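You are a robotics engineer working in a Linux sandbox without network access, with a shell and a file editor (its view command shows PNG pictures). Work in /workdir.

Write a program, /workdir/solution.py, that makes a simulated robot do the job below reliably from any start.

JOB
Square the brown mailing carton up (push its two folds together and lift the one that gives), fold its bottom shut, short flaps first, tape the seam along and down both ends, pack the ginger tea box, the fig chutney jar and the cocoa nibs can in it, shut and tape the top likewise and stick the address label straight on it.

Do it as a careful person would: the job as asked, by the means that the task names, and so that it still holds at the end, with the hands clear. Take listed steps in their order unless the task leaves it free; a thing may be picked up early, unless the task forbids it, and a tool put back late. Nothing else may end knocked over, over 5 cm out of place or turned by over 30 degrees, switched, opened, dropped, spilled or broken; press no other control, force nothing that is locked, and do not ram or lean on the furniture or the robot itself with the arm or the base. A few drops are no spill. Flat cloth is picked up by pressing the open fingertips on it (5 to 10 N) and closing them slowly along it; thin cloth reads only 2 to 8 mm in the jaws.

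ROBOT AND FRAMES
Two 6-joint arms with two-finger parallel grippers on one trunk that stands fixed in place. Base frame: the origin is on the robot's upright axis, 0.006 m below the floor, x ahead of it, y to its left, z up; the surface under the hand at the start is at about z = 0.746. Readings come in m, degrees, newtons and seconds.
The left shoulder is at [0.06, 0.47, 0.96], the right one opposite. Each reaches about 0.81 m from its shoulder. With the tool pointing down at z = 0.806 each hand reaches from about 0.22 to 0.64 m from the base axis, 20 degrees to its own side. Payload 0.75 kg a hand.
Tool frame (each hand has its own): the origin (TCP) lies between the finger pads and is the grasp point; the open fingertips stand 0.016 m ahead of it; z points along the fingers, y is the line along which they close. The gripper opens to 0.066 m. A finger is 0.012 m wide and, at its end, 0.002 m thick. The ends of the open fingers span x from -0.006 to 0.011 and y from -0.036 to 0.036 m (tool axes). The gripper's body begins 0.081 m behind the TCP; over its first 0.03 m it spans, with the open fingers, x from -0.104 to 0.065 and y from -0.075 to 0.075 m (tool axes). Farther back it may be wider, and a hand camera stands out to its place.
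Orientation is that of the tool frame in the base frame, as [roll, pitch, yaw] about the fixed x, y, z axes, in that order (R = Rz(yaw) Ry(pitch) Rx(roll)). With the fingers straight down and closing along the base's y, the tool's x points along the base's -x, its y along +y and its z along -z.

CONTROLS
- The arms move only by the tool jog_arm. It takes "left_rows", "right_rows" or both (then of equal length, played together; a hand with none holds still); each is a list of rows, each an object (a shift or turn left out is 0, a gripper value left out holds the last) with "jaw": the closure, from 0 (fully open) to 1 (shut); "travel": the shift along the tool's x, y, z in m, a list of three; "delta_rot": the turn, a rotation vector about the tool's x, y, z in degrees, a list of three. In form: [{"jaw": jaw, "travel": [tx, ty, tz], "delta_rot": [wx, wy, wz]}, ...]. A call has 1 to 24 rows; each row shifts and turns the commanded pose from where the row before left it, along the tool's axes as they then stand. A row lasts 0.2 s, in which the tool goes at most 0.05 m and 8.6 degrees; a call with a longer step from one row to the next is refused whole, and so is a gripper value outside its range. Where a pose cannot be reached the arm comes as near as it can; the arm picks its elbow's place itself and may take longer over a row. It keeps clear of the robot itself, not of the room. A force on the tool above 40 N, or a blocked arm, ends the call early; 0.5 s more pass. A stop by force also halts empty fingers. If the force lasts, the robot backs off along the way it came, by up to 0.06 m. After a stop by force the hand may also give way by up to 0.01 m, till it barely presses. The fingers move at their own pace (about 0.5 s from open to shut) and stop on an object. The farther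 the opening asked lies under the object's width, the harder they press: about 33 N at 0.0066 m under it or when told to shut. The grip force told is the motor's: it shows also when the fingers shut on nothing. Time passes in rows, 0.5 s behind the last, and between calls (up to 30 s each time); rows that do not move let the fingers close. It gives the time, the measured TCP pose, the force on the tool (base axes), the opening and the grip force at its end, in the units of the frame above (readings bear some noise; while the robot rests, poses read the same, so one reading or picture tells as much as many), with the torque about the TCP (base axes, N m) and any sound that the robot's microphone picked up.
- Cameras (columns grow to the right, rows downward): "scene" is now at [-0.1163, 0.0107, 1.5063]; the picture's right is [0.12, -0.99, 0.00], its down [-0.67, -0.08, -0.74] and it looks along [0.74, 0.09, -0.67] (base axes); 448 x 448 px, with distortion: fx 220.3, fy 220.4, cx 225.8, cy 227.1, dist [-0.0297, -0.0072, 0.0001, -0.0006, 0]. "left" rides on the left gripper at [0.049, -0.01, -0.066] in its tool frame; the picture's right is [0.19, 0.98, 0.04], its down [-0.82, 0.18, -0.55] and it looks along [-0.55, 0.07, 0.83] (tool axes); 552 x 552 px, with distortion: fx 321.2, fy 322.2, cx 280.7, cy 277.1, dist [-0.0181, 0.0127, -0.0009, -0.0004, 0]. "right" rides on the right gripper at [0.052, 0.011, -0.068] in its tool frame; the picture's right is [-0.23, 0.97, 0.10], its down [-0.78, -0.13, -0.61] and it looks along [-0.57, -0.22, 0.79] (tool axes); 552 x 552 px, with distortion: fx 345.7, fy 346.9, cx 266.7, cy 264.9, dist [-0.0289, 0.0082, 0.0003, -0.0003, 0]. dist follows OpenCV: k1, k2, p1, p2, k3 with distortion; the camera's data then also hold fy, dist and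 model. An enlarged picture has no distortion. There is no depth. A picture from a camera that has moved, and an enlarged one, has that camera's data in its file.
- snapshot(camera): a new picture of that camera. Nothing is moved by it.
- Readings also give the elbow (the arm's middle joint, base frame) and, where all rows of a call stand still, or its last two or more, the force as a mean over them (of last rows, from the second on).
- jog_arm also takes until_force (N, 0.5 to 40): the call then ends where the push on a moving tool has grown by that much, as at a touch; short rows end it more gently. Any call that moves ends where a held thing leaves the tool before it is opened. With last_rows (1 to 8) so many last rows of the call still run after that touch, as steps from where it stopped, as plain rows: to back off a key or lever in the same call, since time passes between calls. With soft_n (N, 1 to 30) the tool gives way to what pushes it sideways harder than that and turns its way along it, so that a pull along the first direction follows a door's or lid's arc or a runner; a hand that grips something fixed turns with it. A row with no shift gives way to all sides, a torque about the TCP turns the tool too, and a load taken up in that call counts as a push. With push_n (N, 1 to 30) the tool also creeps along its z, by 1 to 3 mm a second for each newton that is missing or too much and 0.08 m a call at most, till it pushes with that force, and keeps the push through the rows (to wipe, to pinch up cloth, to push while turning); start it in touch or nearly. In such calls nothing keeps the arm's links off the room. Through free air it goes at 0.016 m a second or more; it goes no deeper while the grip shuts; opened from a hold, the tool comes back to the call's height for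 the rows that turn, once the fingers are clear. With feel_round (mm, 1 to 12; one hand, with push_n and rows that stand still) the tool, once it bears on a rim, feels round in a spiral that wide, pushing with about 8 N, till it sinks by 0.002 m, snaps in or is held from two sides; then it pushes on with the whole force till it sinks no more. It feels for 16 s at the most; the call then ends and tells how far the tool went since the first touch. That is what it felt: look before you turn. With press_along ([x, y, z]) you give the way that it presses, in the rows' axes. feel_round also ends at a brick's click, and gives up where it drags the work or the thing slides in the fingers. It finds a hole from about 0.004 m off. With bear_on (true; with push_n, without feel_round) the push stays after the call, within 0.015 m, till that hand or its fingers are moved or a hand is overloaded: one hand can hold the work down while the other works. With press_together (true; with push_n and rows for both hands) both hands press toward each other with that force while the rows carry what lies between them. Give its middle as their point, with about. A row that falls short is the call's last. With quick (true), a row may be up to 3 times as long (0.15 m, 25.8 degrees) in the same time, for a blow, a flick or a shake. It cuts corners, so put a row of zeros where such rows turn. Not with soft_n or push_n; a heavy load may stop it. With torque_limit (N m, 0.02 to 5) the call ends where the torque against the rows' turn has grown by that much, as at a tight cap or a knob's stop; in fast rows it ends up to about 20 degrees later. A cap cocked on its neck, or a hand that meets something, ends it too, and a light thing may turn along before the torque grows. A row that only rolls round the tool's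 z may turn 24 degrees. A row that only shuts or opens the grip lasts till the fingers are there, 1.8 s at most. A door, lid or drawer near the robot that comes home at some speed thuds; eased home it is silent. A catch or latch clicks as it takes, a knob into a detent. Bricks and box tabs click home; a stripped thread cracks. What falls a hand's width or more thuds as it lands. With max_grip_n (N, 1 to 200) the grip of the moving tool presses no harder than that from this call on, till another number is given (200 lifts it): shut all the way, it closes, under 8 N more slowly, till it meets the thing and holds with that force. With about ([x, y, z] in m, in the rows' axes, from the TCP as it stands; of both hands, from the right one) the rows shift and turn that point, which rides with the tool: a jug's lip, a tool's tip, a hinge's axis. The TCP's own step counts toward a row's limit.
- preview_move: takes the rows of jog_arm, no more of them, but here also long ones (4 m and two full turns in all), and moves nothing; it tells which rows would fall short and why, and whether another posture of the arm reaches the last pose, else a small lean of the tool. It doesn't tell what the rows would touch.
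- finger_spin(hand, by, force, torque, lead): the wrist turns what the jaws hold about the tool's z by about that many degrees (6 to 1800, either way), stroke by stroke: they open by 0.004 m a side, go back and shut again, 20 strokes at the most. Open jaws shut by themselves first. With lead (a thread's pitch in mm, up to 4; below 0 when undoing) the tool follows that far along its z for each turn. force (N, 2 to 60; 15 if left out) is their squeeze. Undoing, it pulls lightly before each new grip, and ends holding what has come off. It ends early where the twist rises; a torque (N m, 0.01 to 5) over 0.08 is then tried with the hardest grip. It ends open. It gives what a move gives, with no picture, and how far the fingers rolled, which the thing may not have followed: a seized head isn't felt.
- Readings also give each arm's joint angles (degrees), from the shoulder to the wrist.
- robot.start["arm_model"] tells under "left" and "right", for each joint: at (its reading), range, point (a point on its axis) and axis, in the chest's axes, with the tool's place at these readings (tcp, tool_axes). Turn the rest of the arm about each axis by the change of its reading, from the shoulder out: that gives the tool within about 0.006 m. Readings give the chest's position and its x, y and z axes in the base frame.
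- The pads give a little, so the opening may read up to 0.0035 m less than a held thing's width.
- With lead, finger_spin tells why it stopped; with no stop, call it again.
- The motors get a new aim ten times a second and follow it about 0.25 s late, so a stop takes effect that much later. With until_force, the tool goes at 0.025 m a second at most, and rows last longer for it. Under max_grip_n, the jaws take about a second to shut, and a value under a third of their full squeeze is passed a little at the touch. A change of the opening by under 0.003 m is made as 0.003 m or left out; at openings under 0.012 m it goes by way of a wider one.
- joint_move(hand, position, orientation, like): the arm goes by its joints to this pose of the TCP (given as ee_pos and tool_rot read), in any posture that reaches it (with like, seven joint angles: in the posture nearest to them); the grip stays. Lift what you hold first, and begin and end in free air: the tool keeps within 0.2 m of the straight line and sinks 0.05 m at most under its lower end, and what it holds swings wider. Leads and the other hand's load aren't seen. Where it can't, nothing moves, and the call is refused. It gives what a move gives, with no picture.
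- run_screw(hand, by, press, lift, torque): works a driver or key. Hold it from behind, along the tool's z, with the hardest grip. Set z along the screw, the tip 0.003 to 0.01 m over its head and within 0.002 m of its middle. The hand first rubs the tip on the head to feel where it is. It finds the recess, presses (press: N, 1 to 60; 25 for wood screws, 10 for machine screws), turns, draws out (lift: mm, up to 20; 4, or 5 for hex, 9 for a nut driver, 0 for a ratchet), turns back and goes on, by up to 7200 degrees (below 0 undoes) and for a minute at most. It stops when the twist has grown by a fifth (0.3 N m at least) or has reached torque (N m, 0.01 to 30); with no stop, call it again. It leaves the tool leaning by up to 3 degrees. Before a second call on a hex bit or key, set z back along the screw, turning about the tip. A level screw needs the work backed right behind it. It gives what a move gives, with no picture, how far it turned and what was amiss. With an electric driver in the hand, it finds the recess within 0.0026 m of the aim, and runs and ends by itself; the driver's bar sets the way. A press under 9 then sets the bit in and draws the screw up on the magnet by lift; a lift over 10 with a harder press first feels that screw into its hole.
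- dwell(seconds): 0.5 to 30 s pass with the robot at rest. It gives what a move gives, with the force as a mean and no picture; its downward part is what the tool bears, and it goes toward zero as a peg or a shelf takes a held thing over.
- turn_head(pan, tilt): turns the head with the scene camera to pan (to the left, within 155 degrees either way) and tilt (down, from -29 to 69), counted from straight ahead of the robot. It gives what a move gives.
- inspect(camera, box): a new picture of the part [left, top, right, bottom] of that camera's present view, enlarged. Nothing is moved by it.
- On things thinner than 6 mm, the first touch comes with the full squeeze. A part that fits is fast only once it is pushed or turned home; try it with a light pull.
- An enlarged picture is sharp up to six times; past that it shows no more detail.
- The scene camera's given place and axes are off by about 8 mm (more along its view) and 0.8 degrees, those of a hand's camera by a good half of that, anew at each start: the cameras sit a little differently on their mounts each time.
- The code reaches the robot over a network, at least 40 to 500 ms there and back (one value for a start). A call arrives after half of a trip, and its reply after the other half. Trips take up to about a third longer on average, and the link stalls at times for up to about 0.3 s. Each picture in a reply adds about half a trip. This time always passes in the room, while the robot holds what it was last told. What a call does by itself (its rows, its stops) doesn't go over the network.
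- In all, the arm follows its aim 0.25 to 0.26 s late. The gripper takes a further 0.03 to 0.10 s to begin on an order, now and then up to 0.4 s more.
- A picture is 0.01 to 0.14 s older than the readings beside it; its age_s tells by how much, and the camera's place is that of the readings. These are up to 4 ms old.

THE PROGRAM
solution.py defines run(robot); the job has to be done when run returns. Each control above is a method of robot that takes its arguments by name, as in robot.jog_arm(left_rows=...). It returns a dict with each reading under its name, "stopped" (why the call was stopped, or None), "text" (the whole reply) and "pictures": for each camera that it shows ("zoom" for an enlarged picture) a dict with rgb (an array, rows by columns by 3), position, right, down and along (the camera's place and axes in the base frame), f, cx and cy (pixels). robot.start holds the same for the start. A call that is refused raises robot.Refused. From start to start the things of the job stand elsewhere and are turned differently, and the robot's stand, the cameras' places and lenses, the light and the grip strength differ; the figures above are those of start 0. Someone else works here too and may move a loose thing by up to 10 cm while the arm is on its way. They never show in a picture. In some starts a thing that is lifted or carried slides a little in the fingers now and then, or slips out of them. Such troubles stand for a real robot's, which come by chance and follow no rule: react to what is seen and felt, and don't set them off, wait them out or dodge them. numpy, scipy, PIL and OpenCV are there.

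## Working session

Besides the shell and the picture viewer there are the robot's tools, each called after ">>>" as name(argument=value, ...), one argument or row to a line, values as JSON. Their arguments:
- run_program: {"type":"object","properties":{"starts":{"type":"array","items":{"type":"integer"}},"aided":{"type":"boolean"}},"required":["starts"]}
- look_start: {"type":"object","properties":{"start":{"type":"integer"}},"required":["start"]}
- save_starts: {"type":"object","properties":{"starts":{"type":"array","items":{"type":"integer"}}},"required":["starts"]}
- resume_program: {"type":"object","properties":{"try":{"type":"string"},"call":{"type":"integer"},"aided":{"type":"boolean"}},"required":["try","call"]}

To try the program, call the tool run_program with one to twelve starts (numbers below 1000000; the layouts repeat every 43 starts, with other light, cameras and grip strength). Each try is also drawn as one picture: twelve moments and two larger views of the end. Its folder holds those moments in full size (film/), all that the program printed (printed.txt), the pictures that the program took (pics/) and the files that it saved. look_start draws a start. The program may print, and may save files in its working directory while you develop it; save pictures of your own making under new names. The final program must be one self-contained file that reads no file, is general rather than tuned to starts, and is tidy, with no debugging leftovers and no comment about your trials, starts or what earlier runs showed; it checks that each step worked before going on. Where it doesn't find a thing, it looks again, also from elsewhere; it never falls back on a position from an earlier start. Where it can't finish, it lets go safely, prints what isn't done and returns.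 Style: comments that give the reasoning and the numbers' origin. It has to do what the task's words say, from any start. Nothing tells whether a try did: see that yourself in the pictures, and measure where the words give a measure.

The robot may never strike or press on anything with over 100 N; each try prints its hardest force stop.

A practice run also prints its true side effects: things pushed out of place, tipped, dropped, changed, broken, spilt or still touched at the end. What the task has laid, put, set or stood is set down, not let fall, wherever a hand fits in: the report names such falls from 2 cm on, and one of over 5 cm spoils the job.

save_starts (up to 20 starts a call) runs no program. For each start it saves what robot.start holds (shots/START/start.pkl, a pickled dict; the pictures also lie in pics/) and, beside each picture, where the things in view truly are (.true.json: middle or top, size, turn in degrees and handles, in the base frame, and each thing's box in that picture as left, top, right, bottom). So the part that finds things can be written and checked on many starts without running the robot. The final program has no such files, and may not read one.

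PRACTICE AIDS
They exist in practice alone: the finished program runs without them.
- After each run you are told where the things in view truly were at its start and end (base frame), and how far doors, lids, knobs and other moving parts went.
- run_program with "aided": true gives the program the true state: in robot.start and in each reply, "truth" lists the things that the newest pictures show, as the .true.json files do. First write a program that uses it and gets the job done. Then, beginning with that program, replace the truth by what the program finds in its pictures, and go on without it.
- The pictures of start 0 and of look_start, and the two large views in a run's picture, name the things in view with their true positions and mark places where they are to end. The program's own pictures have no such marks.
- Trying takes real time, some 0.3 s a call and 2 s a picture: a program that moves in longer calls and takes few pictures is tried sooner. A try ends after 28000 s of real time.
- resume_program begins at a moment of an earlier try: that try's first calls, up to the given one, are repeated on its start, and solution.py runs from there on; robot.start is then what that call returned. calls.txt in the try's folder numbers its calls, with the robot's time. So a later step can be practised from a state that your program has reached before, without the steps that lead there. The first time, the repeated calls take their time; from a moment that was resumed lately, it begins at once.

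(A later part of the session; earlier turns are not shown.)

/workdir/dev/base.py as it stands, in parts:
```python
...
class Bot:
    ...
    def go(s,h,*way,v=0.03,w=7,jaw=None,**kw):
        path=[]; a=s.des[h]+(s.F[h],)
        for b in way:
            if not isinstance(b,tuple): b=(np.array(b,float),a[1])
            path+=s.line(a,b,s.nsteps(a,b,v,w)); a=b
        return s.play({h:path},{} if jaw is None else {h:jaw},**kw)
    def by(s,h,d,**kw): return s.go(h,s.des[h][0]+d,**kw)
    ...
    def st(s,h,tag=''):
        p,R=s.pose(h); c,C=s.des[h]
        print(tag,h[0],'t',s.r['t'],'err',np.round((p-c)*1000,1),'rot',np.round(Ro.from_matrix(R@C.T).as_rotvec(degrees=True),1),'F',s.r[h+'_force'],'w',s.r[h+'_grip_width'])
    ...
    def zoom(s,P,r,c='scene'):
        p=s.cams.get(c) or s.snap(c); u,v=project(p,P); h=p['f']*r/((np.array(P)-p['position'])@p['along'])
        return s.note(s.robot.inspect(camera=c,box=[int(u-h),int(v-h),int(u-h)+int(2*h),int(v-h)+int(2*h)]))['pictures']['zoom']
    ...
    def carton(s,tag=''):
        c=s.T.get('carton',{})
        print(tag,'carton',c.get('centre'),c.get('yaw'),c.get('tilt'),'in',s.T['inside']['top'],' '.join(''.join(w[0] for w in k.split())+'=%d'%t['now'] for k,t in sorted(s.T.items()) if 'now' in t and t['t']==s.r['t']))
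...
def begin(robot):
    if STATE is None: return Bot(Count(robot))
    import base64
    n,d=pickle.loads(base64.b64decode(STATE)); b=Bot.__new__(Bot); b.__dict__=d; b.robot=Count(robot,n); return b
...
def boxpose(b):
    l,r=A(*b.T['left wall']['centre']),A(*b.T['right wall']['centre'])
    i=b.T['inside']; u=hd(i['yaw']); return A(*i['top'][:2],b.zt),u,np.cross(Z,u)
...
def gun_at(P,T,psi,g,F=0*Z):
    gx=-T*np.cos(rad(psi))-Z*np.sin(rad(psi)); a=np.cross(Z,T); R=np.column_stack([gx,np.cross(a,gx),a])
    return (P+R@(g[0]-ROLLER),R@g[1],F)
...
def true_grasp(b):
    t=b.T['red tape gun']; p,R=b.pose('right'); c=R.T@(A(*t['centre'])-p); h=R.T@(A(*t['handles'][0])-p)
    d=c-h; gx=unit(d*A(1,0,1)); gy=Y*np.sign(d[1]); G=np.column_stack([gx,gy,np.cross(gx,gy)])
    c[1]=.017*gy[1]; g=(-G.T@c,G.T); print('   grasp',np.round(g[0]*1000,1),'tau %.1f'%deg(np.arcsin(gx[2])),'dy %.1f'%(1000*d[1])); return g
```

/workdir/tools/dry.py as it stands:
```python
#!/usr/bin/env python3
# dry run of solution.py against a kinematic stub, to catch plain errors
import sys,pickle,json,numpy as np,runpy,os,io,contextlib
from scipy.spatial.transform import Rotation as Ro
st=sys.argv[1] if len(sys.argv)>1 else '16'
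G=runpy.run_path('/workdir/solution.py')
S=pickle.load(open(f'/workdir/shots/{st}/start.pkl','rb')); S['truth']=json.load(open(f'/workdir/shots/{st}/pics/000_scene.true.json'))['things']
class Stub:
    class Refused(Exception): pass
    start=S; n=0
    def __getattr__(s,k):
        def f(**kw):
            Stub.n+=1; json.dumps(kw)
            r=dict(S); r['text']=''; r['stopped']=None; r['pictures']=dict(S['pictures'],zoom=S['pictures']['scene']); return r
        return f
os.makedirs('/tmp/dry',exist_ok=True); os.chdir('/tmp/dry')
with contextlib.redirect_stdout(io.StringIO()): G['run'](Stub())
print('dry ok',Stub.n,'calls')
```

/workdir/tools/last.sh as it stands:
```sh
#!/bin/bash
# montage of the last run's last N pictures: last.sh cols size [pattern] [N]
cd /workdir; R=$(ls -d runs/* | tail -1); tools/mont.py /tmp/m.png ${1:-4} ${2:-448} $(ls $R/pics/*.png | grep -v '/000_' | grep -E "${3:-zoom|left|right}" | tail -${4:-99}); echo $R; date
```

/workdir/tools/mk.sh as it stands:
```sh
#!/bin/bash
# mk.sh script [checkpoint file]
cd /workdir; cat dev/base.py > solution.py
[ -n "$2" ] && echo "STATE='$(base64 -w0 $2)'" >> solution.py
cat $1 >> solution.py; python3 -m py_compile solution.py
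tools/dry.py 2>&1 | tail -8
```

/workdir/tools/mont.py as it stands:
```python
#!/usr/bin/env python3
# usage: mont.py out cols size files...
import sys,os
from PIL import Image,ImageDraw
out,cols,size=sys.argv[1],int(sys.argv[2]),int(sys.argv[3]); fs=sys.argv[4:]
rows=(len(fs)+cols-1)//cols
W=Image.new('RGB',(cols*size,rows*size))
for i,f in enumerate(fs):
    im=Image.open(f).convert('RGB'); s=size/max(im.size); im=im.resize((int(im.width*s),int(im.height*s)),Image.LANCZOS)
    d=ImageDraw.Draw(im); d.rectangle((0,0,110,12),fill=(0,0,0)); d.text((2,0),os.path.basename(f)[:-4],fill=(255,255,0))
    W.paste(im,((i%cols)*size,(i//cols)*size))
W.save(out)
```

```bash
cd /workdir && cat dev/base.py
```

```text
import numpy as np, pickle, cv2
from scipy.spatial.transform import Rotation as Ro
np.set_printoptions(precision=4,suppress=True,linewidth=170)
A=lambda *a: np.array(a,float)
X,Y,Z=np.eye(3)
rad,deg=np.radians,np.degrees
def unit(v): v=np.asarray(v,float); return v/np.linalg.norm(v)
def rot(axis,a): return Ro.from_rotvec(unit(axis)*rad(a)).as_matrix()
def frame(z,y):
    z=unit(z); y=unit(np.asarray(y,float)-z*(z@y)); return np.column_stack([np.cross(y,z),y,z])
SH={'left':A(.06,.47,.96),'right':A(.06,-.47,.96)}
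UP,OFF,FORE,HAND=0.3058,11.24,0.3,0.1998
LO=A(-175,-104,2,-175,-105,-175); HI=A(175,70,178,175,126,175)
def q6(h,ja):
    q=np.array(ja,float)[[0,1,3,4,5,6]]
    return q*(A(-1,1,1,-1,1,-1) if h=='left' else 1)
def q7(h,q):
    q=np.array(q)*(A(-1,1,1,-1,1,-1) if h=='left' else 1)
    return [float(v) for v in np.insert(q,2,0)]
def fk(h,q):
    R=rot(Z,q[0]); e=SH[h]+R@rot(Y,q[1]+OFF)@Z*UP
    R=R@rot(Y,q[1]+q[2]); w=e+R@Z*FORE
    R=R@rot(Z,q[3])@rot(Y,q[4])@rot(Z,q[5])
    return w+R@Z*HAND,R
def ik(h,p,R):
    d=p-R[:,2]*HAND-SH[h]; L=np.linalg.norm(d)
    if L>UP+FORE-0.002: return []
    q1=deg(np.arctan2(d[1],d[0])); a=deg(np.arctan2(np.hypot(d[0],d[1]),d[2]))
    b=deg(np.arccos((UP**2+L*L-FORE**2)/(2*UP*L))); c=deg(np.arccos((FORE**2+L*L-UP**2)/(2*FORE*L)))
    q2=a-b-OFF; q3=a+c-q2
    W=(rot(Z,q1)@rot(Y,q2+q3)).T@R
    out=[]
    for s in (1,-1):
        q=A(q1,q2,q3,deg(np.arctan2(s*W[1,2],s*W[0,2])),s*deg(np.arccos(np.clip(W[2,2],-1,1))),deg(np.arctan2(s*W[2,1],-s*W[2,0])))
        if np.all(q>=LO) and np.all(q<=HI): out.append(q)
    return out
def project(p,P):
    d=np.asarray(P,float)-p['position']; z=d@p['along']
    x=(d@p['right'])/z; y=(d@p['down'])/z
    if 'dist' in p:
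        k1,k2,p1,p2,k3=p['dist']; r2=x*x+y*y; g=1+k1*r2+k2*r2*r2
        x,y=x*g+2*p1*x*y+p2*(r2+2*x*x),y*g+p1*(r2+2*y*y)+2*p2*x*y
    return np.stack([p['cx']+p['f']*x,p['cy']+p.get('fy',p['f'])*y],-1)
def chain(q):
    R1=rot(Z,q[0]); e=R1@rot(Y,q[1]+OFF)@Z*UP; R3=R1@rot(Y,q[1]+q[2]); w=e+R3@Z*FORE
    R4=R3@rot(Z,q[3]); R=R4@rot(Y,q[4])@rot(Z,q[5])
    return [Z,R1@Y,R1@Y,R3@Z,R4@Y,R@Z],[0*Z,0*Z,e,w,w,w],e,w,R
FRIC=A(.22,.95,.42,.2,.25,.2)
def sag(q):
    ax,pt,e,w,R=chain(q)
    return A(*[a@np.cross(e*1.6*(j<=1)+(w-e)*1.2*(j<=2)+R@Z*.05,-Z) for j,a in enumerate(ax)])*A(0,1.8,1.7,5,6,0)
KP=A(150,265,227,78,37,10)
def jac(q):
    ax,pt,e,w,R=chain(q); p=w+R@Z*(HAND+.016)
    return np.array([np.cross(a,p-o) for a,o in zip(ax,pt)])
def bend(q,F): return deg(jac(q)@F/KP)
TIP=A(0.0025,0,0.016)
def at(p,R,off=TIP,F=0*Z): return (np.array(p,float)-R@off,R,F)
def near(h,p,R,q):
    S=ik(h,p,R)
    if not S: raise RuntimeError('no ik %s %s %s'%(h,p,R[:,2]))
    return min(S,key=lambda s:np.abs(s-q).max())
QOFF={'left':A(-1,.5,-.8,2.6,-.6,.2),'right':A(.4,.2,-.2,-2,-.5,-2.1)}
class Bot:
    def __init__(s,robot):
        s.robot=robot; s.r=robot.start; s.cams=dict(robot.start['pictures']); s.T={}
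        if 'left_ee_pos' not in s.r: s.r=robot.dwell(seconds=.5)
        s.cmd={};s.des={};s.qd={};s.fr={};s.log=[];s.F={h:np.zeros(3) for h in SH}
        for h in SH: s.sync(h)
        s.note(s.r)
    def sync(s,h):
        s.des[h]=s.pose(h); s.cmd[h]=fk(h,s.q(h)-QOFF[h]-sag(s.q(h))); s.qd[h]=s.q(h); s.fr[h]=np.zeros(6); s.F[h]=0*Z
    def note(s,r):
        if 'left_ee_pos' in r: s.r=r; s.log.append((dict(s.cmd),{k:v for k,v in r.items() if k.startswith(('left','right'))}))
        for t in r.get('truth',[]) or []: s.T[t['name'].replace('brown mailing ','').replace('carton ','')]=dict(t,t=s.r['t'])
        for l in r['text'].split('\n'):
            if 'reach' in l or not l.startswith(('left','right','chest','head','t:','taken','stops so')) and 'times; it has' not in l: print('   TXT',l[:200])
        return r
    def pose(s,h): return fk(h,s.q(h))
    def read(s,h): return np.array(s.r[h+'_ee_pos']),Ro.from_euler('xyz',s.r[h+'_tool_rot'],degrees=True).as_matrix()
    def q(s,h): return q6(h,s.r[h+'_joint angles'])+QOFF[h]
    def jm(s,h,p,R,F=None,q=None):
        q=near(h,p,R,s.qd[h] if q is None else q); c,C=fk(h,q-sag(q)-QOFF[h])
        c=np.round(c,4); e=np.round(Ro.from_matrix(C).as_euler('xyz',degrees=True),2)
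        s.note(s.robot.joint_move(hand=h,position=c.tolist(),orientation=e.tolist(),like=q7(h,q)))
        s.cmd[h]=(c,C); s.des[h]=(np.array(p,float),R); s.qd[h]=q; s.fr[h]=np.zeros(6); s.F[h]=0*Z
    def play(s,paths,jaw={},**kw):
        n=max(len(v) for v in paths.values()); C={h:[] for h in paths}; last=dict(s.cmd)
        for i in range(n):
            nxt={}
            for h,path in paths.items():
                e=path[min(i,len(path)-1)]; s.des[h]=e[:2]; s.F[h]=e[2] if len(e)>2 else 0*Z
                q=near(h,*s.des[h],s.qd[h]); s.fr[h]=np.clip(s.fr[h]+5*(q-s.qd[h]),-FRIC,FRIC); s.qd[h]=q
                nxt[h]=fk(h,q-sag(q)+s.fr[h]-QOFF[h]+bend(q,s.F[h]))
            m=max(s.nsteps(last[h],nxt[h],.049,8.4) for h in paths)
            for h in paths: C[h]+=s.line(last[h],nxt[h],m); last[h]=nxt[h]
        for i in range(0,len(C[h]),24):
            args={}
            for h,path in C.items():
                rows=[]
                for p,R,_ in path[i:i+24]:
                    p0,R0=s.cmd[h]
                    row={'travel':(R0.T@(p-p0)).tolist(),'delta_rot':Ro.from_matrix(R0.T@R).as_rotvec(degrees=True).tolist()}
                    if h in jaw: row['jaw']=jaw[h]
                    rows.append(row); s.cmd[h]=(p,R)
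                args[h+'_rows']=rows
            r=s.note(s.robot.jog_arm(**args,**kw))
            if 'out of reach' in r['text']: raise RuntimeError('out of reach')
            if r['stopped']:
                for h in paths: s.sync(h)
                break
        return r
    def line(s,a,b,n):
        w=Ro.from_matrix(a[1].T@b[1]).as_rotvec()
        Fa,Fb=[x[2] if len(x)>2 else 0*Z for x in (a,b)]
        return [(a[0]+(b[0]-a[0])*k/n,a[1]@Ro.from_rotvec(w*k/n).as_matrix(),Fa+(Fb-Fa)*k/n) for k in range(1,n+1)]
    def nsteps(s,a,b,v,w=8):
        Fa,Fb=[x[2] if len(x)>2 else 0*Z for x in (a,b)]
        return max(1,int(np.ceil(max(np.linalg.norm(Fb-Fa)/3,np.linalg.norm(b[0]-a[0])/v,deg(Ro.from_matrix(a[1].T@b[1]).magnitude())/w))))
    def go(s,h,*way,v=0.03,w=7,jaw=None,**kw):
        path=[]; a=s.des[h]+(s.F[h],)
        for b in way:
            if not isinstance(b,tuple): b=(np.array(b,float),a[1])
            path+=s.line(a,b,s.nsteps(a,b,v,w)); a=b
        return s.play({h:path},{} if jaw is None else {h:jaw},**kw)
    def by(s,h,d,**kw): return s.go(h,s.des[h][0]+d,**kw)
    def both(s,*way,v=0.03,w=7,**kw):
        P={h:[] for h in SH}; a={h:s.des[h]+(s.F[h],) for h in SH}
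        for pair in way:
            b={h:(x if isinstance(x,tuple) else (a[h][0]+x,a[h][1])) for h,x in zip(SH,pair)}
            n=max(s.nsteps(a[h],b[h],v,w) for h in SH)
            for h in SH: P[h]+=s.line(a[h],b[h],n)
            a=b
        return s.play(P,**kw)
    def grip(s,h,j,**kw): return s.play({h:[s.des[h]]},{h:j},**kw)
    def st(s,h,tag=''):
        p,R=s.pose(h); c,C=s.des[h]
        print(tag,h[0],'t',s.r['t'],'err',np.round((p-c)*1000,1),'rot',np.round(Ro.from_matrix(R@C.T).as_rotvec(degrees=True),1),'F',s.r[h+'_force'],'w',s.r[h+'_grip_width'])
    def snap(s,c):
        p=s.note(s.robot.snapshot(camera=c))['pictures'][c]; s.cams[c]=p; return p
    def zoom(s,P,r,c='scene'):
        p=s.cams.get(c) or s.snap(c); u,v=project(p,P); h=p['f']*r/((np.array(P)-p['position'])@p['along'])
        return s.note(s.robot.inspect(camera=c,box=[int(u-h),int(v-h),int(u-h)+int(2*h),int(v-h)+int(2*h)]))['pictures']['zoom']
    def head(s,pan,tilt):
        s.note(s.robot.turn_head(pan=pan,tilt=tilt)); return s.snap('scene')
    def carton(s,tag=''):
        c=s.T.get('carton',{})
        print(tag,'carton',c.get('centre'),c.get('yaw'),c.get('tilt'),'in',s.T['inside']['top'],' '.join(''.join(w[0] for w in k.split())+'=%d'%t['now'] for k,t in sorted(s.T.items()) if 'now' in t and t['t']==s.r['t']))
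DOWN=frame(-Z,Y)
def hd(a): return A(np.cos(rad(a)),np.sin(rad(a)),0)
def lean(d,a): return unit(d)*np.sin(rad(a))-Z*np.cos(rad(a))
class Count:
    def __init__(s,robot,n=0): s._r=robot; s.n=n; s.start=robot.start; s.Refused=robot.Refused
    def __getattr__(s,k):
        def f(**kw):
            s.n+=1
            return getattr(s._r,k)(**kw)
        return f
def ck(b,name):
    pickle.dump(b.log,open('log_%s.pkl'%name,'wb')); b.log=[]
    d={k:v for k,v in b.__dict__.items() if k!='robot'}; d['cams']={c:{k:v for k,v in p.items() if k!='rgb'} for c,p in b.cams.items()}
    d['r']={k:v for k,v in b.r.items() if k!='pictures'}
    pickle.dump((b.robot.n,d),open('ck_%s.pkl'%name,'wb')); print('CK',name,b.robot.n)
STATE=None
def begin(robot):
    if STATE is None: return Bot(Count(robot))
    import base64
    n,d=pickle.loads(base64.b64decode(STATE)); b=Bot.__new__(Bot); b.__dict__=d; b.robot=Count(robot,n); return b
LOW=A(.009,0,.016)
UPC=A(-.003,0,.016)
I=np.interp
def track(h,path):
    """best start posture from which the whole path can be followed; returns (margin, q0)"""
    best=(-1e3,None)
    for q0 in ik(h,*path[0][:2]):
        q=q0; m=1e3
        for e in path:
            S=ik(h,*e[:2])
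            if not S: m=-500; break
            n=min(S,key=lambda s:np.abs(s-q).max())
            m=min(m,(n-LO).min(),(HI-n).min(),abs(n[4])-5,60-np.abs(n-q).max()); q=n
        if m>best[0]: best=(m,q0)
    return best
def up(e,d): return (e[0]+Z*d,e[1],0*Z)
def enter(b,h,path,d=.12):
    m,q=track(h,[up(path[0],d)]+list(path)); print('enter',h,round(m),q); b.jm(h,*up(path[0],d),q=q)
def boxpose(b):
    l,r=A(*b.T['left wall']['centre']),A(*b.T['right wall']['centre'])
    i=b.T['inside']; u=hd(i['yaw']); return A(*i['top'][:2],b.zt),u,np.cross(Z,u)
CORN=[A(x,y,.016) for x in(-.003,.009) for y in(-.002,.002)]
def touch(p,n,R,F=0*Z):
    """shut tip centred at p, just touching the plane through p with outward normal n"""
    d=min((R@(c-TIP))@n for c in CORN); return at(p-n*d,R,TIP,F)
def true_cam(b,h,p):
    """picture's camera moved from the read tool pose to the true one"""
    p0,R0=b.read(h); p1,R1=b.pose(h); D=R1@R0.T; p=dict(p)
    p['position']=p1+D@(np.array(p['position'])-p0)
    for k in('right','down','along'): p[k]=D@p[k]
    return p
ROLLER=A(.1415,-.0505,0)
def gun_grasp(tau,x=-.055,z=-.006):
    c,s=np.cos(rad(tau)),np.sin(rad(tau)); tz=A(s,0,-c); tx=A(-c,0,-s)
    return A(x,-.017,z),np.column_stack([tx,np.cross(tz,tx),tz])
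def gun_lying(G,yaw,g):
    R=rot(Z,yaw); return (G+R@g[0],R@g[1],0*Z)
def gun_at(P,T,psi,g,F=0*Z):
    gx=-T*np.cos(rad(psi))-Z*np.sin(rad(psi)); a=np.cross(Z,T); R=np.column_stack([gx,np.cross(a,gx),a])
    return (P+R@(g[0]-ROLLER),R@g[1],F)
def camera_pose(b,h,tgt,d,dist,dn):
    c=b.robot.start['pictures'][h] if not hasattr(b,'mount') else None
    if c is not None:
        b.mount={}
        for k in SH:
            c=b.robot.start['pictures'][k]; S=b.robot.start; p0=np.array(S[k+'_ee_pos']); R0=Ro.from_euler('xyz',S[k+'_tool_rot'],degrees=True).as_matrix()
            b.mount[k]=(R0.T@(np.array(c['position'])-p0),R0.T@np.column_stack([c['right'],c['down'],c['along']]))
    cp,cR=b.mount[h]; R=Ro.from_matrix(frame(d,dn)@cR.T).as_matrix(); return tgt-d*dist-R@cp,R
def jgo(b,h,*qs,step=4,**kw):
    path=[]; q0=b.qd[h]
    for q in qs:
        n=max(1,int(np.ceil(np.abs(q-q0).max()/step))); path+=[fk(h,q0+(q-q0)*k/n) for k in range(1,n+1)]; q0=q
    r=b.play({h:path},**kw); print('jgo',h,np.round(b.q(h)-q0,1)); return r
def enter2(b,h,path,d=.12,hi=.2):
    m,q=track(h,[up(path[0],hi),up(path[0],d)]+list(path)); print('enter',h,round(m),q); jgo(b,h,q); b.go(h,up(path[0],d))
def true_grasp(b):
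    t=b.T['red tape gun']; p,R=b.pose('right'); c=R.T@(A(*t['centre'])-p); h=R.T@(A(*t['handles'][0])-p)
    d=c-h; gx=unit(d*A(1,0,1)); gy=Y*np.sign(d[1]); G=np.column_stack([gx,gy,np.cross(gx,gy)])
    c[1]=.017*gy[1]; g=(-G.T@c,G.T); print('   grasp',np.round(g[0]*1000,1),'tau %.1f'%deg(np.arcsin(gx[2])),'dy %.1f'%(1000*d[1])); return g
```

>>> resume_program(
  try="039_start16",
  call=82,
  aided=true,
)

```text
start 16: the program ran to its end; ended at 191 s after 24 calls; force stops 0; side effects: parcel gun is still touched; picture: runs/040_start16/film.png
truly, at the start (base frame, m): brown mailing carton middle [0.44, -0.133, 0.739], turned -101.0 degrees; ginger tea box middle [0.271, 0.129, 0.766], turned -34.0 degrees; brown mailing carton inside top [0.396, -0.124, 0.815], turned -101.0 degrees; fig chutney jar middle [0.41, 0.119, 0.77], turned -80.0 degrees; cocoa nibs can middle [0.339, 0.207, 0.77], turned -114.0 degrees; address label middle [0.537, 0.135, 0.812], turned -70.0 degrees; brown mailing carton front bottom flap middle [0.352, -0.116, 0.739], turned to 0.0 degrees (shut 90.0, open 0.0); brown mailing carton back bottom flap middle [0.324, -0.263, 0.748], turned to 0.0 degrees (shut 90.0, open 0.0); brown mailing carton back wall middle [0.412, -0.28, 0.748], turned to 178.0 degrees (shut 90.0, open 0.0); brown mailing carton left bottom flap middle [0.363, -0.082, 0.745], turned to 0.0 degrees (shut 90.0, open 0.0); brown mailing carton left wall middle [0.446, -0.098, 0.745], turned to 2.0 degrees (shut 90.0, open 0.0); brown mailing carton front top flap middle [0.527, -0.149, 0.739], turned to 0.0 degrees (shut 90.0, open 0.0); brown mailing carton back top flap middle [0.499, -0.296, 0.748], turned to 0.0 degrees (shut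 90.0, open 0.0); brown mailing carton left top flap middle [0.53, -0.114, 0.745], turned to 0.0 degrees (shut 90.0, open 0.0); label feeder middle [0.561, 0.144, 0.774], turned -70.0 degrees; carton leaflet middle [0.695, -0.222, 0.87], turned -92.0 degrees
truly, at the end (base frame, m): brown mailing carton middle [0.305, -0.172, 0.863], turned -104.0 degrees; ginger tea box middle [0.271, 0.129, 0.766], turned -34.0 degrees; brown mailing carton inside top [0.379, -0.19, 0.908], turned -104.0 degrees; fig chutney jar middle [0.41, 0.119, 0.77], turned -80.0 degrees; cocoa nibs can middle [0.339, 0.207, 0.77], turned -114.0 degrees; address label middle [0.537, 0.135, 0.812], turned -70.0 degrees; red tape gun middle [0.355, -0.284, 1.111], turned -105.0 degrees; brown mailing carton left bottom flap middle [0.397, -0.118, 0.91], turned to 90.0 degrees (shut 90.0, open 0.0); brown mailing carton left wall middle [0.406, -0.081, 0.863], turned to 89.9 degrees (shut 90.0, open 0.0); brown mailing carton front bottom flap middle [0.342, -0.181, 0.914], turned to 90.3 degrees (shut 90.0, open 0.0); brown mailing carton back bottom flap middle [0.417, -0.199, 0.914], turned to 90.3 degrees (shut 90.0, open 0.0); brown mailing carton left top flap middle [0.406, -0.081, 0.778], turned to 0.0 degrees (shut 90.0, open 0.0); brown mailing carton back wall middle [0.454, -0.208, 0.863], turned to 90.1 degrees (shut 90.0, open 0.0); brown mailing carton right bottom flap middle [0.362, -0.261, 0.91], turned to 90.0 degrees (shut 90.0, open 0.0); brown mailing carton front top flap middle [0.306, -0.172, 0.775], turned to 1.3 degrees (shut 90.0, open 0.0); brown mailing carton right wall middle [0.353, -0.299, 0.863], turned to 89.9 degrees (shut 90.0, open 0.0)
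truly, parts that move: brown mailing carton front bottom flap turns from 90 (shut) to 0 (open) degrees: 0 at the start, 0 to 90.3 on the way, 90.3 at the end; brown mailing carton back bottom flap turns from 90 (shut) to 0 (open) degrees: 0 at the start, 0 to 90.3 on the way, 90.3 at the end; brown mailing carton back wall turns from 90 (shut) to 0 (open) degrees: 178 at the start, 90.1 to 178 on the way, 90.1 at the end; brown mailing carton left bottom flap turns from 90 (shut) to 0 (open) degrees: 0 at the start, 0 to 90 on the way, 90 at the end; brown mailing carton left wall turns from 90 (shut) to 0 (open) degrees: 2 at the start, 2 to 89.9 on the way, 89.9 at the end; brown mailing carton front top flap turns from 90 (shut) to 0 (open) degrees: 0 at the start, 0 to 1.3 on the way, 1.3 at the end; brown mailing carton back top flap turns from 90 (shut) to 0 (open) degrees: 0 at the start, 0 to 0 on the way, 0 at the end; brown mailing carton left top flap turns from 90 (shut) to 0 (open) degrees: 0 at the start, 0 to 0 on the way, 0 at the end
.6 err [ 2.7  3.9 -1.4] rot [-1.5  0.3  1.7] F [1.3, -4.6, -12.5] w 0.0222
   grasp [-49.8 -17.   -9.5] tau 34.0 dy 24.8
    tq [-0.61, 0.04, 0.19]
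   TXT heard: rip, rip
top carton [0.305, -0.172, 0.863] -104.0 90 in [0.379, -0.19, 0.908] bbf=90 bw=90 fbf=90 ftf=1 lbf=90 lw=89 rbf=90 rtf=0 rw=89
 r t 173.0 err [-0.1 -0.9  1.5] rot [-0.5 -0.3  0.2] F [-3.2, -11.4, -1.4] w 0.0222
   grasp [-51.3 -17.  -10.1] tau 33.3 dy 23.8
    tq [-0.05, 0.04, 0.25]
CK top 92
left off carton [0.305, -0.172, 0.863] -104.0 90 in [0.379, -0.19, 0.908] bbf=90 bw=90 fbf=90 ftf=1 lbf=90 lw=89 rbf=90 rw=89
 r t 174.9 err [-0.3  0.1  1.5] rot [-0.4 -0.3  0.3] F [-3.2, -10.7, -0.9] w 0.0222
   grasp [-51.3 -17.   -9.7] tau 33.3 dy 24.0
    tq [-0.05, -0.01, 0.21]
   TXT heard: rip, rip, rip
top2 carton [0.305, -0.172, 0.863] -104.0 90 in [0.379, -0.19, 0.908] bbf=90 bw=90 fbf=90 ftf=1 lbf=90 ltf=0 lw=89 rbf=90 rw=89
 r t 179.3 err [ 0.4 -1.9  1.8] rot [-0.4 -0.3 -0.2] F [-4.0, -12.9, 0.5] w 0.0218
   grasp [-52. -17. -10.] tau 32.8 dy 18.9
    tq [-0.01, -0.03, 0.22]
lift carton [0.305, -0.172, 0.863] -104.0 90 in [0.379, -0.19, 0.908] bbf=90 bw=90 fbf=90 ftf=1 lbf=90 ltf=0 lw=89 rbf=90 rw=89
 r t 181.2 err [-0.3  2.6 -1.9] rot [ 0.5  0.4 -0. ] F [-5.6, -12.2, -10.9] w 0.0218
   grasp [-52.2 -17.  -10. ] tau 33.4 dy 18.8
    tq [0.28, -0.26, 0.2]
lift carton [0.305, -0.172, 0.863] -104.0 90 in [0.379, -0.19, 0.908] bbf=90 bw=90 fbf=90 ftf=1 lbf=90 ltf=0 lw=89 rbf=90 rw=89
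 r t 183.3 err [ 1.4  3.5 -4.2] rot [ 0.1  0.4 -0.1] F [0.0, 1.2, -10.9] w 0.0218
   grasp [-51.1 -17.  -10.3] tau 33.3 dy 18.5
    tq [0.26, -0.23, 0.19]
back2 carton [0.305, -0.172, 0.863] -104.0 90 in [0.379, -0.19, 0.908] bbf=90 bw=90 fbf=90 ftf=1 lbf=90 ltf=0 lw=89 rbf=90 rw=89
 r t 185.4 err [ 1.5  2.6 -1.4] rot [ 0.6  0.2 -0.3] F [6.0, 15.6, 1.4] w 0.0218
   grasp [-52.5 -17.  -10.7] tau 33.2 dy 18.1
    tq [-0.09, -0.04, -0.22]
back4 carton [0.305, -0.172, 0.863] -104.0 90 in [0.379, -0.19, 0.908] bbf=90 bw=90 fbf=90 ftf=1 lbf=90 ltf=0 lw=89 rbf=90 rw=89
 r t 187.2 err [ 1.2  3.6 -1.1] rot [ 0.7  0.1 -0.1] F [6.0, 14.6, 3.1] w 0.0218
   grasp [-51.7 -17.  -10. ] tau 33.7 dy 18.0
    tq [-0.07, -0.06, -0.21]
   TXT heard: snap
back10 carton [0.305, -0.172, 0.863] -104.0 90 in [0.379, -0.19, 0.908] bbf=90 bw=90 fbf=90 ftf=1 lbf=90 ltf=0 lw=89 rbf=90 rw=89
 r t 190.8 err [ 0.7  2.6 -0. ] rot [ 0.8 -0.1 -0.1] F [5.0, 12.1, 1.6] w 0.0218
   grasp [-52.8 -17.  -10.1] tau 33.5 dy 18.3
    tq [0.01, 0.02, -0.25]
```

```bash
cd /workdir && cat runs/040_start16/printed.txt | cut -c1-150 | head -40; tools/last.sh 4 448 zoom 12
```

```text
   grasp [-49.7 -17.   -9.5] tau 33.4 dy 17.3
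wall carton [0.305, -0.172, 0.863] -104.0 90 in [0.379, -0.19, 0.908] bbf=90 bw=90 fbf=89 ftf=1 lbf=89 lw=89 rbf=89 rtf=0 rw=89
 r t 161.6 err [ 1.1  1.  -3.5] rot [-1.6  0.9  1. ] F [-5.8, -14.5, -8.0] w 0.0218
   grasp [-49.6 -17.   -9.4] tau 33.6 dy 19.5
    tq [-0.66, 0.15, 0.22]
   TXT heard: rip
up carton [0.305, -0.172, 0.864] -104.0 90 in [0.379, -0.19, 0.908] bbf=90 bw=90 fbf=90 ftf=1 lbf=89 lw=89 rbf=89 rtf=0 rw=89
 r t 163.7 err [ 1.4  1.9 -0.6] rot [-1.8  0.6  1.2] F [1.8, -4.7, -13.2] w 0.0218
   grasp [-50.4 -17.   -9.2] tau 33.9 dy 20.1
    tq [-0.61, 0.05, 0.23]
wall carton [0.305, -0.171, 0.864] -104.0 90 in [0.38, -0.189, 0.908] bbf=90 bw=90 fbf=90 ftf=1 lbf=90 lw=89 rbf=90 rtf=0 rw=89
 r t 165.2 err [2.1 2.4 1.1] rot [-1.6  0.6  1.3] F [-4.9, -16.2, -8.3] w 0.0226
   grasp [-50.6 -17.   -9.3] tau 33.9 dy 24.9
    tq [-0.73, 0.14, 0.19]
   TXT heard: rip
up carton [0.305, -0.169, 0.865] -104.0 90 in [0.38, -0.187, 0.91] bbf=90 bw=90 fbf=90 ftf=1 lbf=90 lw=89 rbf=90 rtf=0 rw=89
 r t 167.6 err [ 2.7  3.9 -1.4] rot [-1.5  0.3  1.7] F [1.3, -4.6, -12.5] w 0.0222
   grasp [-49.8 -17.   -9.5] tau 34.0 dy 24.8
    tq [-0.61, 0.04, 0.19]
   TXT heard: rip, rip
top carton [0.305, -0.172, 0.863] -104.0 90 in [0.379, -0.19, 0.908] bbf=90 bw=90 fbf=90 ftf=1 lbf=90 lw=89 rbf=90 rtf=0 rw=89
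 r t 173.0 err [-0.1 -0.9  1.5] rot [-0.5 -0.3  0.2] F [-3.2, -11.4, -1.4] w 0.0222
   grasp [-51.3 -17.  -10.1] tau 33.3 dy 23.8
    tq [-0.05, 0.04, 0.25]
CK top 92
left off carton [0.305, -0.172, 0.863] -104.0 90 in [0.379, -0.19, 0.908] bbf=90 bw=90 fbf=90 ftf=1 lbf=90 lw=89 rbf=90 rw=89
 r t 174.9 err [-0.3  0.1  1.5] rot [-0.4 -0.3  0.3] F [-3.2, -10.7, -0.9] w 0.0222
   grasp [-51.3 -17.   -9.7] tau 33.3 dy 24.0
    tq [-0.05, -0.01, 0.21]
   TXT heard: rip, rip, rip
top2 carton [0.305, -0.172, 0.863] -104.0 90 in [0.379, -0.19, 0.908] bbf=90 bw=90 fbf=90 ftf=1 lbf=90 ltf=0 lw=89 rbf=90 rw=89
 r t 179.3 err [ 0.4 -1.9  1.8] rot [-0.4 -0.3 -0.2] F [-4.0, -12.9, 0.5] w 0.0218
   grasp [-52. -17. -10.] tau 32.8 dy 18.9
    tq [-0.01, -0.03, 0.22]
lift carton [0.305, -0.172, 0.863] -104.0 90 in [0.379, -0.19, 0.908] bbf=90 bw=90 fbf=90 ftf=1 lbf=90 ltf=0 lw=89 rbf=90 rw=89
 r t 181.2 err [-0.3  2.6 -1.9] rot [ 0.5  0.4 -0. ] F [-5.6, -12.2, -10.9] w 0.0218
   grasp [-52.2 -17.  -10. ] tau 33.4 dy 18.8
    tq [0.28, -0.26, 0.2]
lift carton [0.305, -0.172, 0.863] -104.0 90 in [0.379, -0.19, 0.908] bbf=90 bw=90 fbf=90 ftf=1 lbf=90 ltf=0 lw=89 rbf=90 rw=89
 r t 183.3 err [ 1.4  3.5 -4.2] rot [ 0.1  0.4 -0.1] F [0.0, 1.2, -10.9] w 0.0218
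runs/040_start16
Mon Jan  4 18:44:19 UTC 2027
```

View /tmp/m.png

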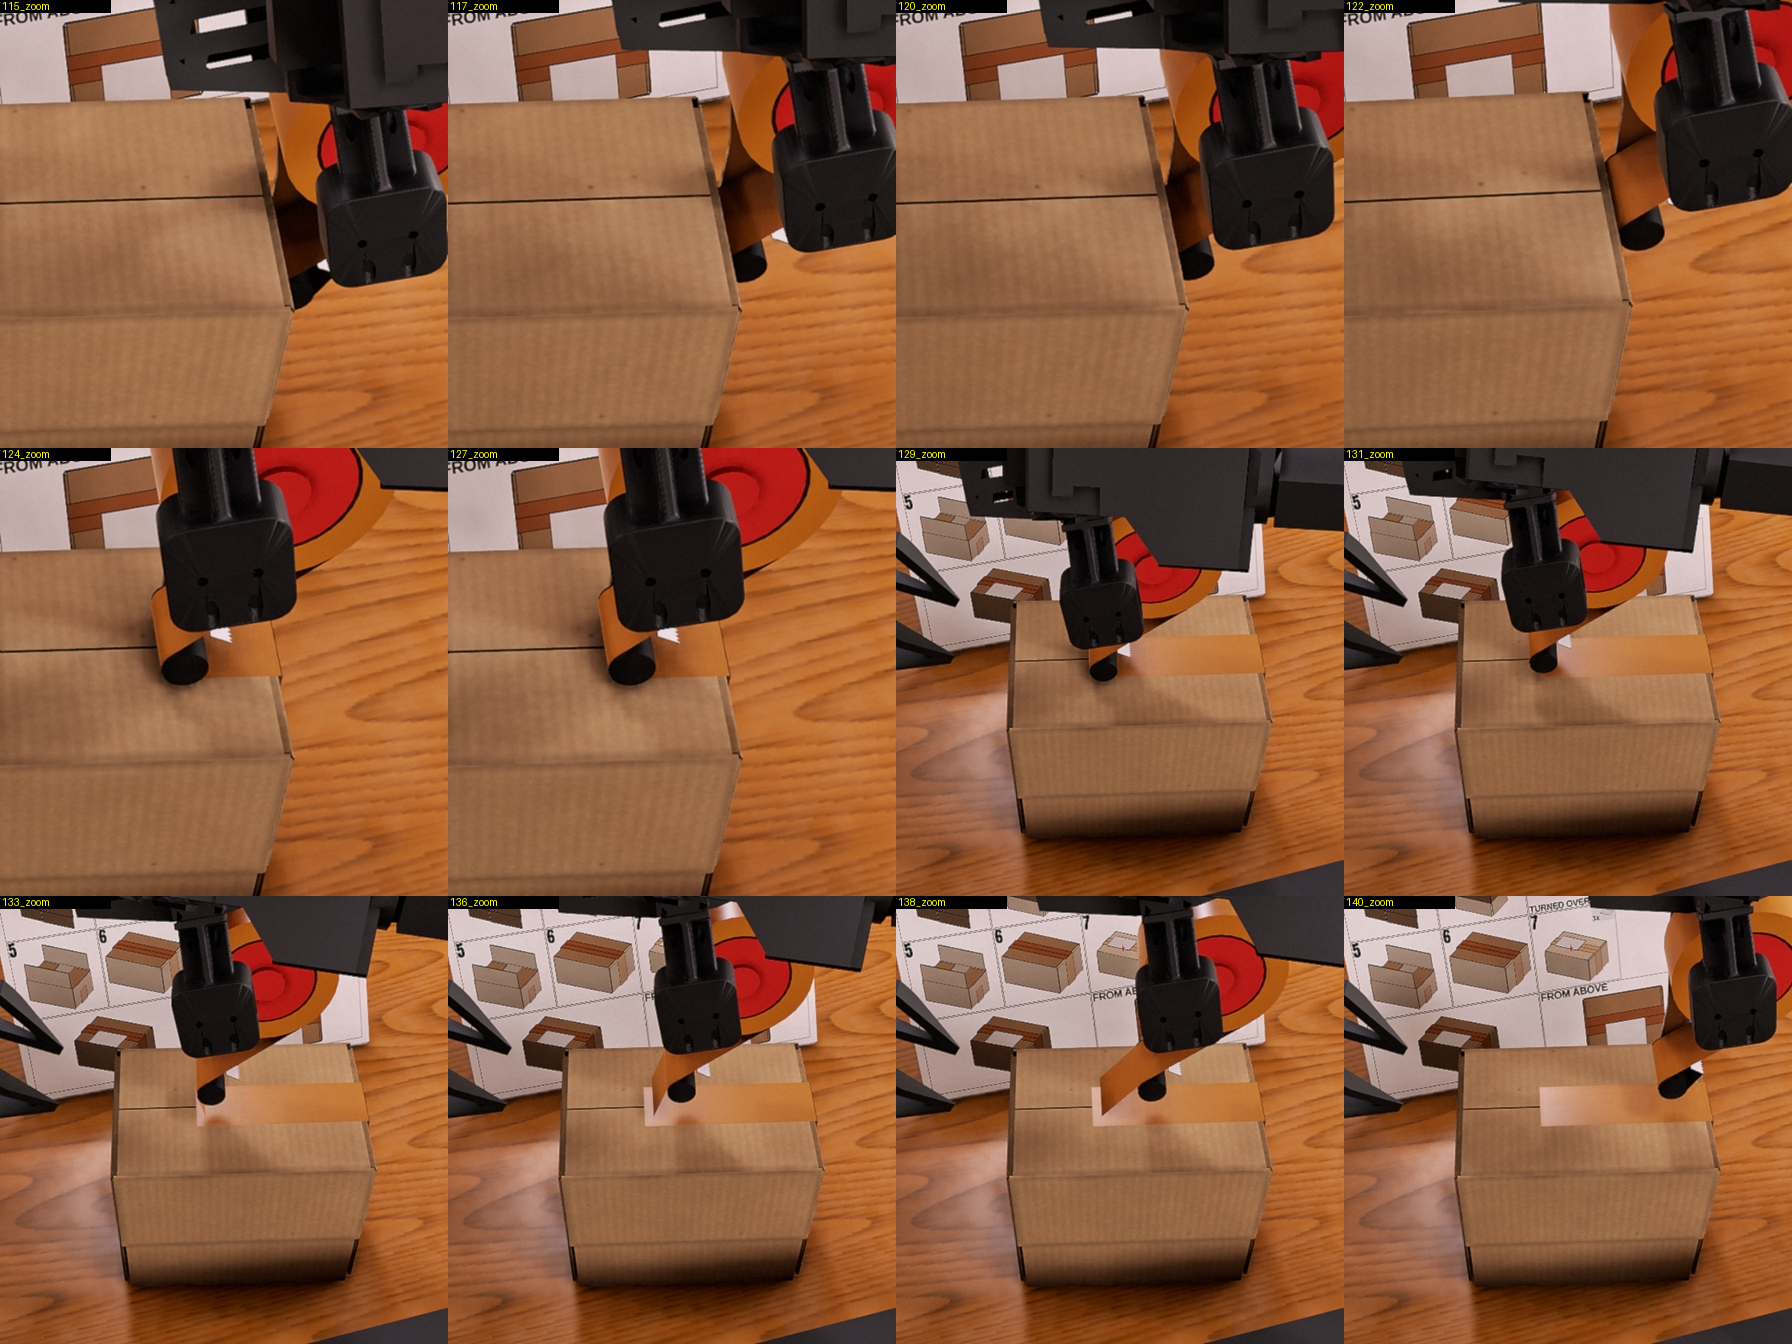

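```bash
cd /workdir && cat > dev/e21.py <<'EOF'
def run(robot):
    b=begin(robot); zt=b.zt
    M,u,v=boxpose(b); M0=M.copy()
    def look(tag,P=None,r=.17):
        b.zoom(M0+Z*.17-u*.04 if P is None else P,r); b.carton(tag); b.st('right')
    top=.1255+.054
    g=b.g=true_grasp(b)
    S=M+Z*(top+.012)
    b.by('left',Z*.04-u*.2)
    b.go('right',gun_at(S+u*.01,-u,105,g,-2*Z),v=.005,w=3); look('105')
    b.go('right',gun_at(S-u*.01,-u,120,g,-2*Z),v=.005,w=3); look('120')
    b.go('right',gun_at(S-u*.02,-u,128,g,-2*Z),v=.005,w=3); look('128')
    b.go('right',gun_at(S-u*.03,-u,135,g,-2*Z),v=.005,w=3); look('135'); true_grasp(b)
    b.go('right',gun_at(S-u*.04,-u,141,g,-2*Z),v=.005,w=3); look('141')
    b.go('right',gun_at(S-u*.05,-u,148,g,-2*Z),v=.005,w=3); look('148')
    b.go('right',gun_at(S-u*.06+Z*.004,-u,155,g,-2*Z),v=.005,w=3); look('155'); true_grasp(b)
    b.go('right',gun_at(S-u*.06+Z*.04,-u,155,g,3*Z),v=.005,w=3); look('lift')
EOF
ls runs/040_start16/ ; tools/mk.sh dev/e21.py runs/040_start16/ck_top.pkl
```

```text
calls.txt
ck_top.pkl
film
film.png
log_top.pkl
pics
printed.txt
solution.py
dry ok 17 calls
```

>>> resume_program(
  try="040_start16",
  call=92,
  aided=true,
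)

```text
start 16: the program ran to its end; ended at 193 s after 17 calls; force stops 1, the hardest at 40 N; side effects: parcel gun is still touched; picture: runs/041_start16/film.png
truly, at the start (base frame, m): brown mailing carton middle [0.44, -0.133, 0.739], turned -101.0 degrees; ginger tea box middle [0.271, 0.129, 0.766], turned -34.0 degrees; brown mailing carton inside top [0.396, -0.124, 0.815], turned -101.0 degrees; fig chutney jar middle [0.41, 0.119, 0.77], turned -80.0 degrees; cocoa nibs can middle [0.339, 0.207, 0.77], turned -114.0 degrees; address label middle [0.537, 0.135, 0.812], turned -70.0 degrees; brown mailing carton front bottom flap middle [0.352, -0.116, 0.739], turned to 0.0 degrees (shut 90.0, open 0.0); brown mailing carton back bottom flap middle [0.324, -0.263, 0.748], turned to 0.0 degrees (shut 90.0, open 0.0); brown mailing carton back wall middle [0.412, -0.28, 0.748], turned to 178.0 degrees (shut 90.0, open 0.0); brown mailing carton left bottom flap middle [0.363, -0.082, 0.745], turned to 0.0 degrees (shut 90.0, open 0.0); brown mailing carton left wall middle [0.446, -0.098, 0.745], turned to 2.0 degrees (shut 90.0, open 0.0); brown mailing carton front top flap middle [0.527, -0.149, 0.739], turned to 0.0 degrees (shut 90.0, open 0.0); brown mailing carton back top flap middle [0.499, -0.296, 0.748], turned to 0.0 degrees (shut 90.0, open 0.0); brown mailing carton left top flap middle [0.53, -0.114, 0.745], turned to 0.0 degrees (shut 90.0, open 0.0); label feeder middle [0.561, 0.144, 0.774], turned -70.0 degrees; carton leaflet middle [0.695, -0.222, 0.87], turned -92.0 degrees
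truly, at the end (base frame, m): brown mailing carton middle [0.301, -0.171, 0.863], turned -104.0 degrees; ginger tea box middle [0.271, 0.129, 0.766], turned -34.0 degrees; brown mailing carton inside top [0.376, -0.189, 0.908], turned -104.0 degrees; fig chutney jar middle [0.41, 0.119, 0.77], turned -80.0 degrees; cocoa nibs can middle [0.339, 0.207, 0.77], turned -114.0 degrees; address label middle [0.537, 0.135, 0.812], turned -70.0 degrees; red tape gun middle [0.357, -0.279, 0.992], turned 80.0 degrees; brown mailing carton right bottom flap middle [0.359, -0.26, 0.91], turned to 90.0 degrees (shut 90.0, open 0.0); brown mailing carton right wall middle [0.35, -0.298, 0.863], turned to 89.9 degrees (shut 90.0, open 0.0); brown mailing carton back bottom flap middle [0.414, -0.198, 0.914], turned to 90.3 degrees (shut 90.0, open 0.0); brown mailing carton front bottom flap middle [0.338, -0.18, 0.914], turned to 90.3 degrees (shut 90.0, open 0.0); brown mailing carton left wall middle [0.403, -0.08, 0.863], turned to 89.9 degrees (shut 90.0, open 0.0); brown mailing carton left bottom flap middle [0.393, -0.117, 0.91], turned to 90.0 degrees (shut 90.0, open 0.0); brown mailing carton back wall middle [0.451, -0.207, 0.863], turned to 90.1 degrees (shut 90.0, open 0.0); label feeder middle [0.561, 0.144, 0.774], turned -70.0 degrees; brown mailing carton left top flap middle [0.403, -0.08, 0.778], turned to 0.0 degrees (shut 90.0, open 0.0)
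truly, parts that move: brown mailing carton front bottom flap turns from 90 (shut) to 0 (open) degrees: 0 at the start, 0 to 90.3 on the way, 90.3 at the end; brown mailing carton back bottom flap turns from 90 (shut) to 0 (open) degrees: 0 at the start, 0 to 90.3 on the way, 90.3 at the end; brown mailing carton back wall turns from 90 (shut) to 0 (open) degrees: 178 at the start, 90.1 to 178 on the way, 90.1 at the end; brown mailing carton left bottom flap turns from 90 (shut) to 0 (open) degrees: 0 at the start, 0 to 90 on the way, 90 at the end; brown mailing carton left wall turns from 90 (shut) to 0 (open) degrees: 2 at the start, 2 to 89.9 on the way, 89.9 at the end; brown mailing carton front top flap turns from 90 (shut) to 0 (open) degrees: 0 at the start, 0 to 1.3 on the way, 1.3 at the end; brown mailing carton back top flap turns from 90 (shut) to 0 (open) degrees: 0 at the start, 0 to 0 on the way, 0 at the end; brown mailing carton left top flap turns from 90 (shut) to 0 (open) degrees: 0 at the start, 0 to 0 on the way, 0 at the end
   grasp [-51.3 -17.  -10.1] tau 33.3 dy 23.8
   TXT heard: rip, rip
105 carton [0.305, -0.172, 0.863] -104.0 90 in [0.379, -0.19, 0.908] bbf=90 bw=90 fbf=90 lbf=90 ltf=0 lw=89 rbf=90 rtf=0 rw=89
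 r t 178.3 err [ 0.1  0.5 -0.4] rot [ 0.8  0.  -0.5] F [3.2, 9.3, 4.0] w 0.0218
   TXT heard: rip
120 carton [0.305, -0.172, 0.863] -104.0 90 in [0.379, -0.19, 0.908] bbf=90 bw=90 fbf=90 lbf=90 ltf=0 lw=89 rbf=90 rw=89
 r t 181.1 err [-0.   0.8 -0.9] rot [ 0.8  0.1 -0.6] F [4.0, 8.6, 2.7] w 0.0218
128 carton [0.305, -0.172, 0.863] -104.0 90 in [0.379, -0.19, 0.908] bbf=90 bw=90 fbf=90 lbf=90 ltf=0 lw=89 rbf=90 rw=89
 r t 183.4 err [-0.2 -0.2 -1. ] rot [ 1.   0.3 -0.3] F [5.6, 8.9, 1.9] w 0.0218
135 carton [0.305, -0.172, 0.863] -104.0 90 in [0.38, -0.19, 0.908] bbf=90 bw=90 fbf=90 lbf=90 ltf=0 lw=89 rbf=90 rw=89
 r t 185.3 err [ 1.6 -2.2 10.4] rot [-0.3 -1.5  0.2] F [1.2, 3.4, 11.1] w 0.0218
   grasp [-52.9 -17.   -9.5] tau 31.1 dy 19.1
141 carton [0.306, -0.172, 0.863] -104.0 90 in [0.38, -0.19, 0.908] bbf=90 bw=90 fbf=90 lbf=90 ltf=0 lw=89 rbf=90 rw=89
 r t 187.2 err [ 4.2 -3.3 20.7] rot [ 1.1 -3.  -0.7] F [-3.4, -9.5, 25.6] w 0.0218
148 carton [0.306, -0.172, 0.863] -104.0 90 in [0.381, -0.19, 0.908] bbf=90 bw=90 fbf=90 lbf=90 ltf=0 lw=89 rbf=90 rw=89
 r t 189.3 err [ 6.2 -1.8 27.9] rot [ 3.4 -3.5 -1.5] F [-5.5, -11.0, 33.0] w 0.0218
   TXT stopped in row 3 (right hand): the force on the tool passed its limit at 40 N (the readings are from after the stop); the commanded pose is now the measured one
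155 carton [0.307, -0.172, 0.863] -104.0 90 in [0.381, -0.19, 0.908] bbf=90 bw=90 fbf=90 lbf=90 ltf=0 lw=89 rbf=90 rw=89
 r t 190.9 err [0. 0. 0.] rot [0. 0. 0.] F [2.4, -1.1, -2.6] w 0.0218
   grasp [-52.7 -17.   -9. ] tau 26.5 dy 16.5
lift carton [0.301, -0.171, 0.863] -104.0 90 in [0.376, -0.189, 0.908] bbf=90 bw=90 fbf=90 lbf=90 ltf=0 lw=89 rbf=90 rw=89
 r t 192.7 err [ 1.  -3.6  9.8] rot [-0.3 -1.7 -0.6] F [2.1, 2.6, -1.2] w 0.0218
```

```bash
cd /workdir && R=$(ls -d runs/* | tail -1); cat $R/printed.txt | cut -c1-110 | head -40; tools/last.sh 4 448 zoom 8
```

```text
   grasp [-51.3 -17.  -10.1] tau 33.3 dy 23.8
   TXT heard: rip, rip
105 carton [0.305, -0.172, 0.863] -104.0 90 in [0.379, -0.19, 0.908] bbf=90 bw=90 fbf=90 lbf=90 ltf=0 lw=89 rb
 r t 178.3 err [ 0.1  0.5 -0.4] rot [ 0.8  0.  -0.5] F [3.2, 9.3, 4.0] w 0.0218
   TXT heard: rip
120 carton [0.305, -0.172, 0.863] -104.0 90 in [0.379, -0.19, 0.908] bbf=90 bw=90 fbf=90 lbf=90 ltf=0 lw=89 rb
 r t 181.1 err [-0.   0.8 -0.9] rot [ 0.8  0.1 -0.6] F [4.0, 8.6, 2.7] w 0.0218
128 carton [0.305, -0.172, 0.863] -104.0 90 in [0.379, -0.19, 0.908] bbf=90 bw=90 fbf=90 lbf=90 ltf=0 lw=89 rb
 r t 183.4 err [-0.2 -0.2 -1. ] rot [ 1.   0.3 -0.3] F [5.6, 8.9, 1.9] w 0.0218
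135 carton [0.305, -0.172, 0.863] -104.0 90 in [0.38, -0.19, 0.908] bbf=90 bw=90 fbf=90 lbf=90 ltf=0 lw=89 rbf
 r t 185.3 err [ 1.6 -2.2 10.4] rot [-0.3 -1.5  0.2] F [1.2, 3.4, 11.1] w 0.0218
   grasp [-52.9 -17.   -9.5] tau 31.1 dy 19.1
141 carton [0.306, -0.172, 0.863] -104.0 90 in [0.38, -0.19, 0.908] bbf=90 bw=90 fbf=90 lbf=90 ltf=0 lw=89 rbf
 r t 187.2 err [ 4.2 -3.3 20.7] rot [ 1.1 -3.  -0.7] F [-3.4, -9.5, 25.6] w 0.0218
148 carton [0.306, -0.172, 0.863] -104.0 90 in [0.381, -0.19, 0.908] bbf=90 bw=90 fbf=90 lbf=90 ltf=0 lw=89 rb
 r t 189.3 err [ 6.2 -1.8 27.9] rot [ 3.4 -3.5 -1.5] F [-5.5, -11.0, 33.0] w 0.0218
   TXT stopped in row 3 (right hand): the force on the tool passed its limit at 40 N (the readings are from af
155 carton [0.307, -0.172, 0.863] -104.0 90 in [0.381, -0.19, 0.908] bbf=90 bw=90 fbf=90 lbf=90 ltf=0 lw=89 rb
 r t 190.9 err [0. 0. 0.] rot [0. 0. 0.] F [2.4, -1.1, -2.6] w 0.0218
   grasp [-52.7 -17.   -9. ] tau 26.5 dy 16.5
lift carton [0.301, -0.171, 0.863] -104.0 90 in [0.376, -0.189, 0.908] bbf=90 bw=90 fbf=90 lbf=90 ltf=0 lw=89 
 r t 192.7 err [ 1.  -3.6  9.8] rot [-0.3 -1.7 -0.6] F [2.1, 2.6, -1.2] w 0.0218
runs/041_start16
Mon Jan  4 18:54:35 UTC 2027
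```

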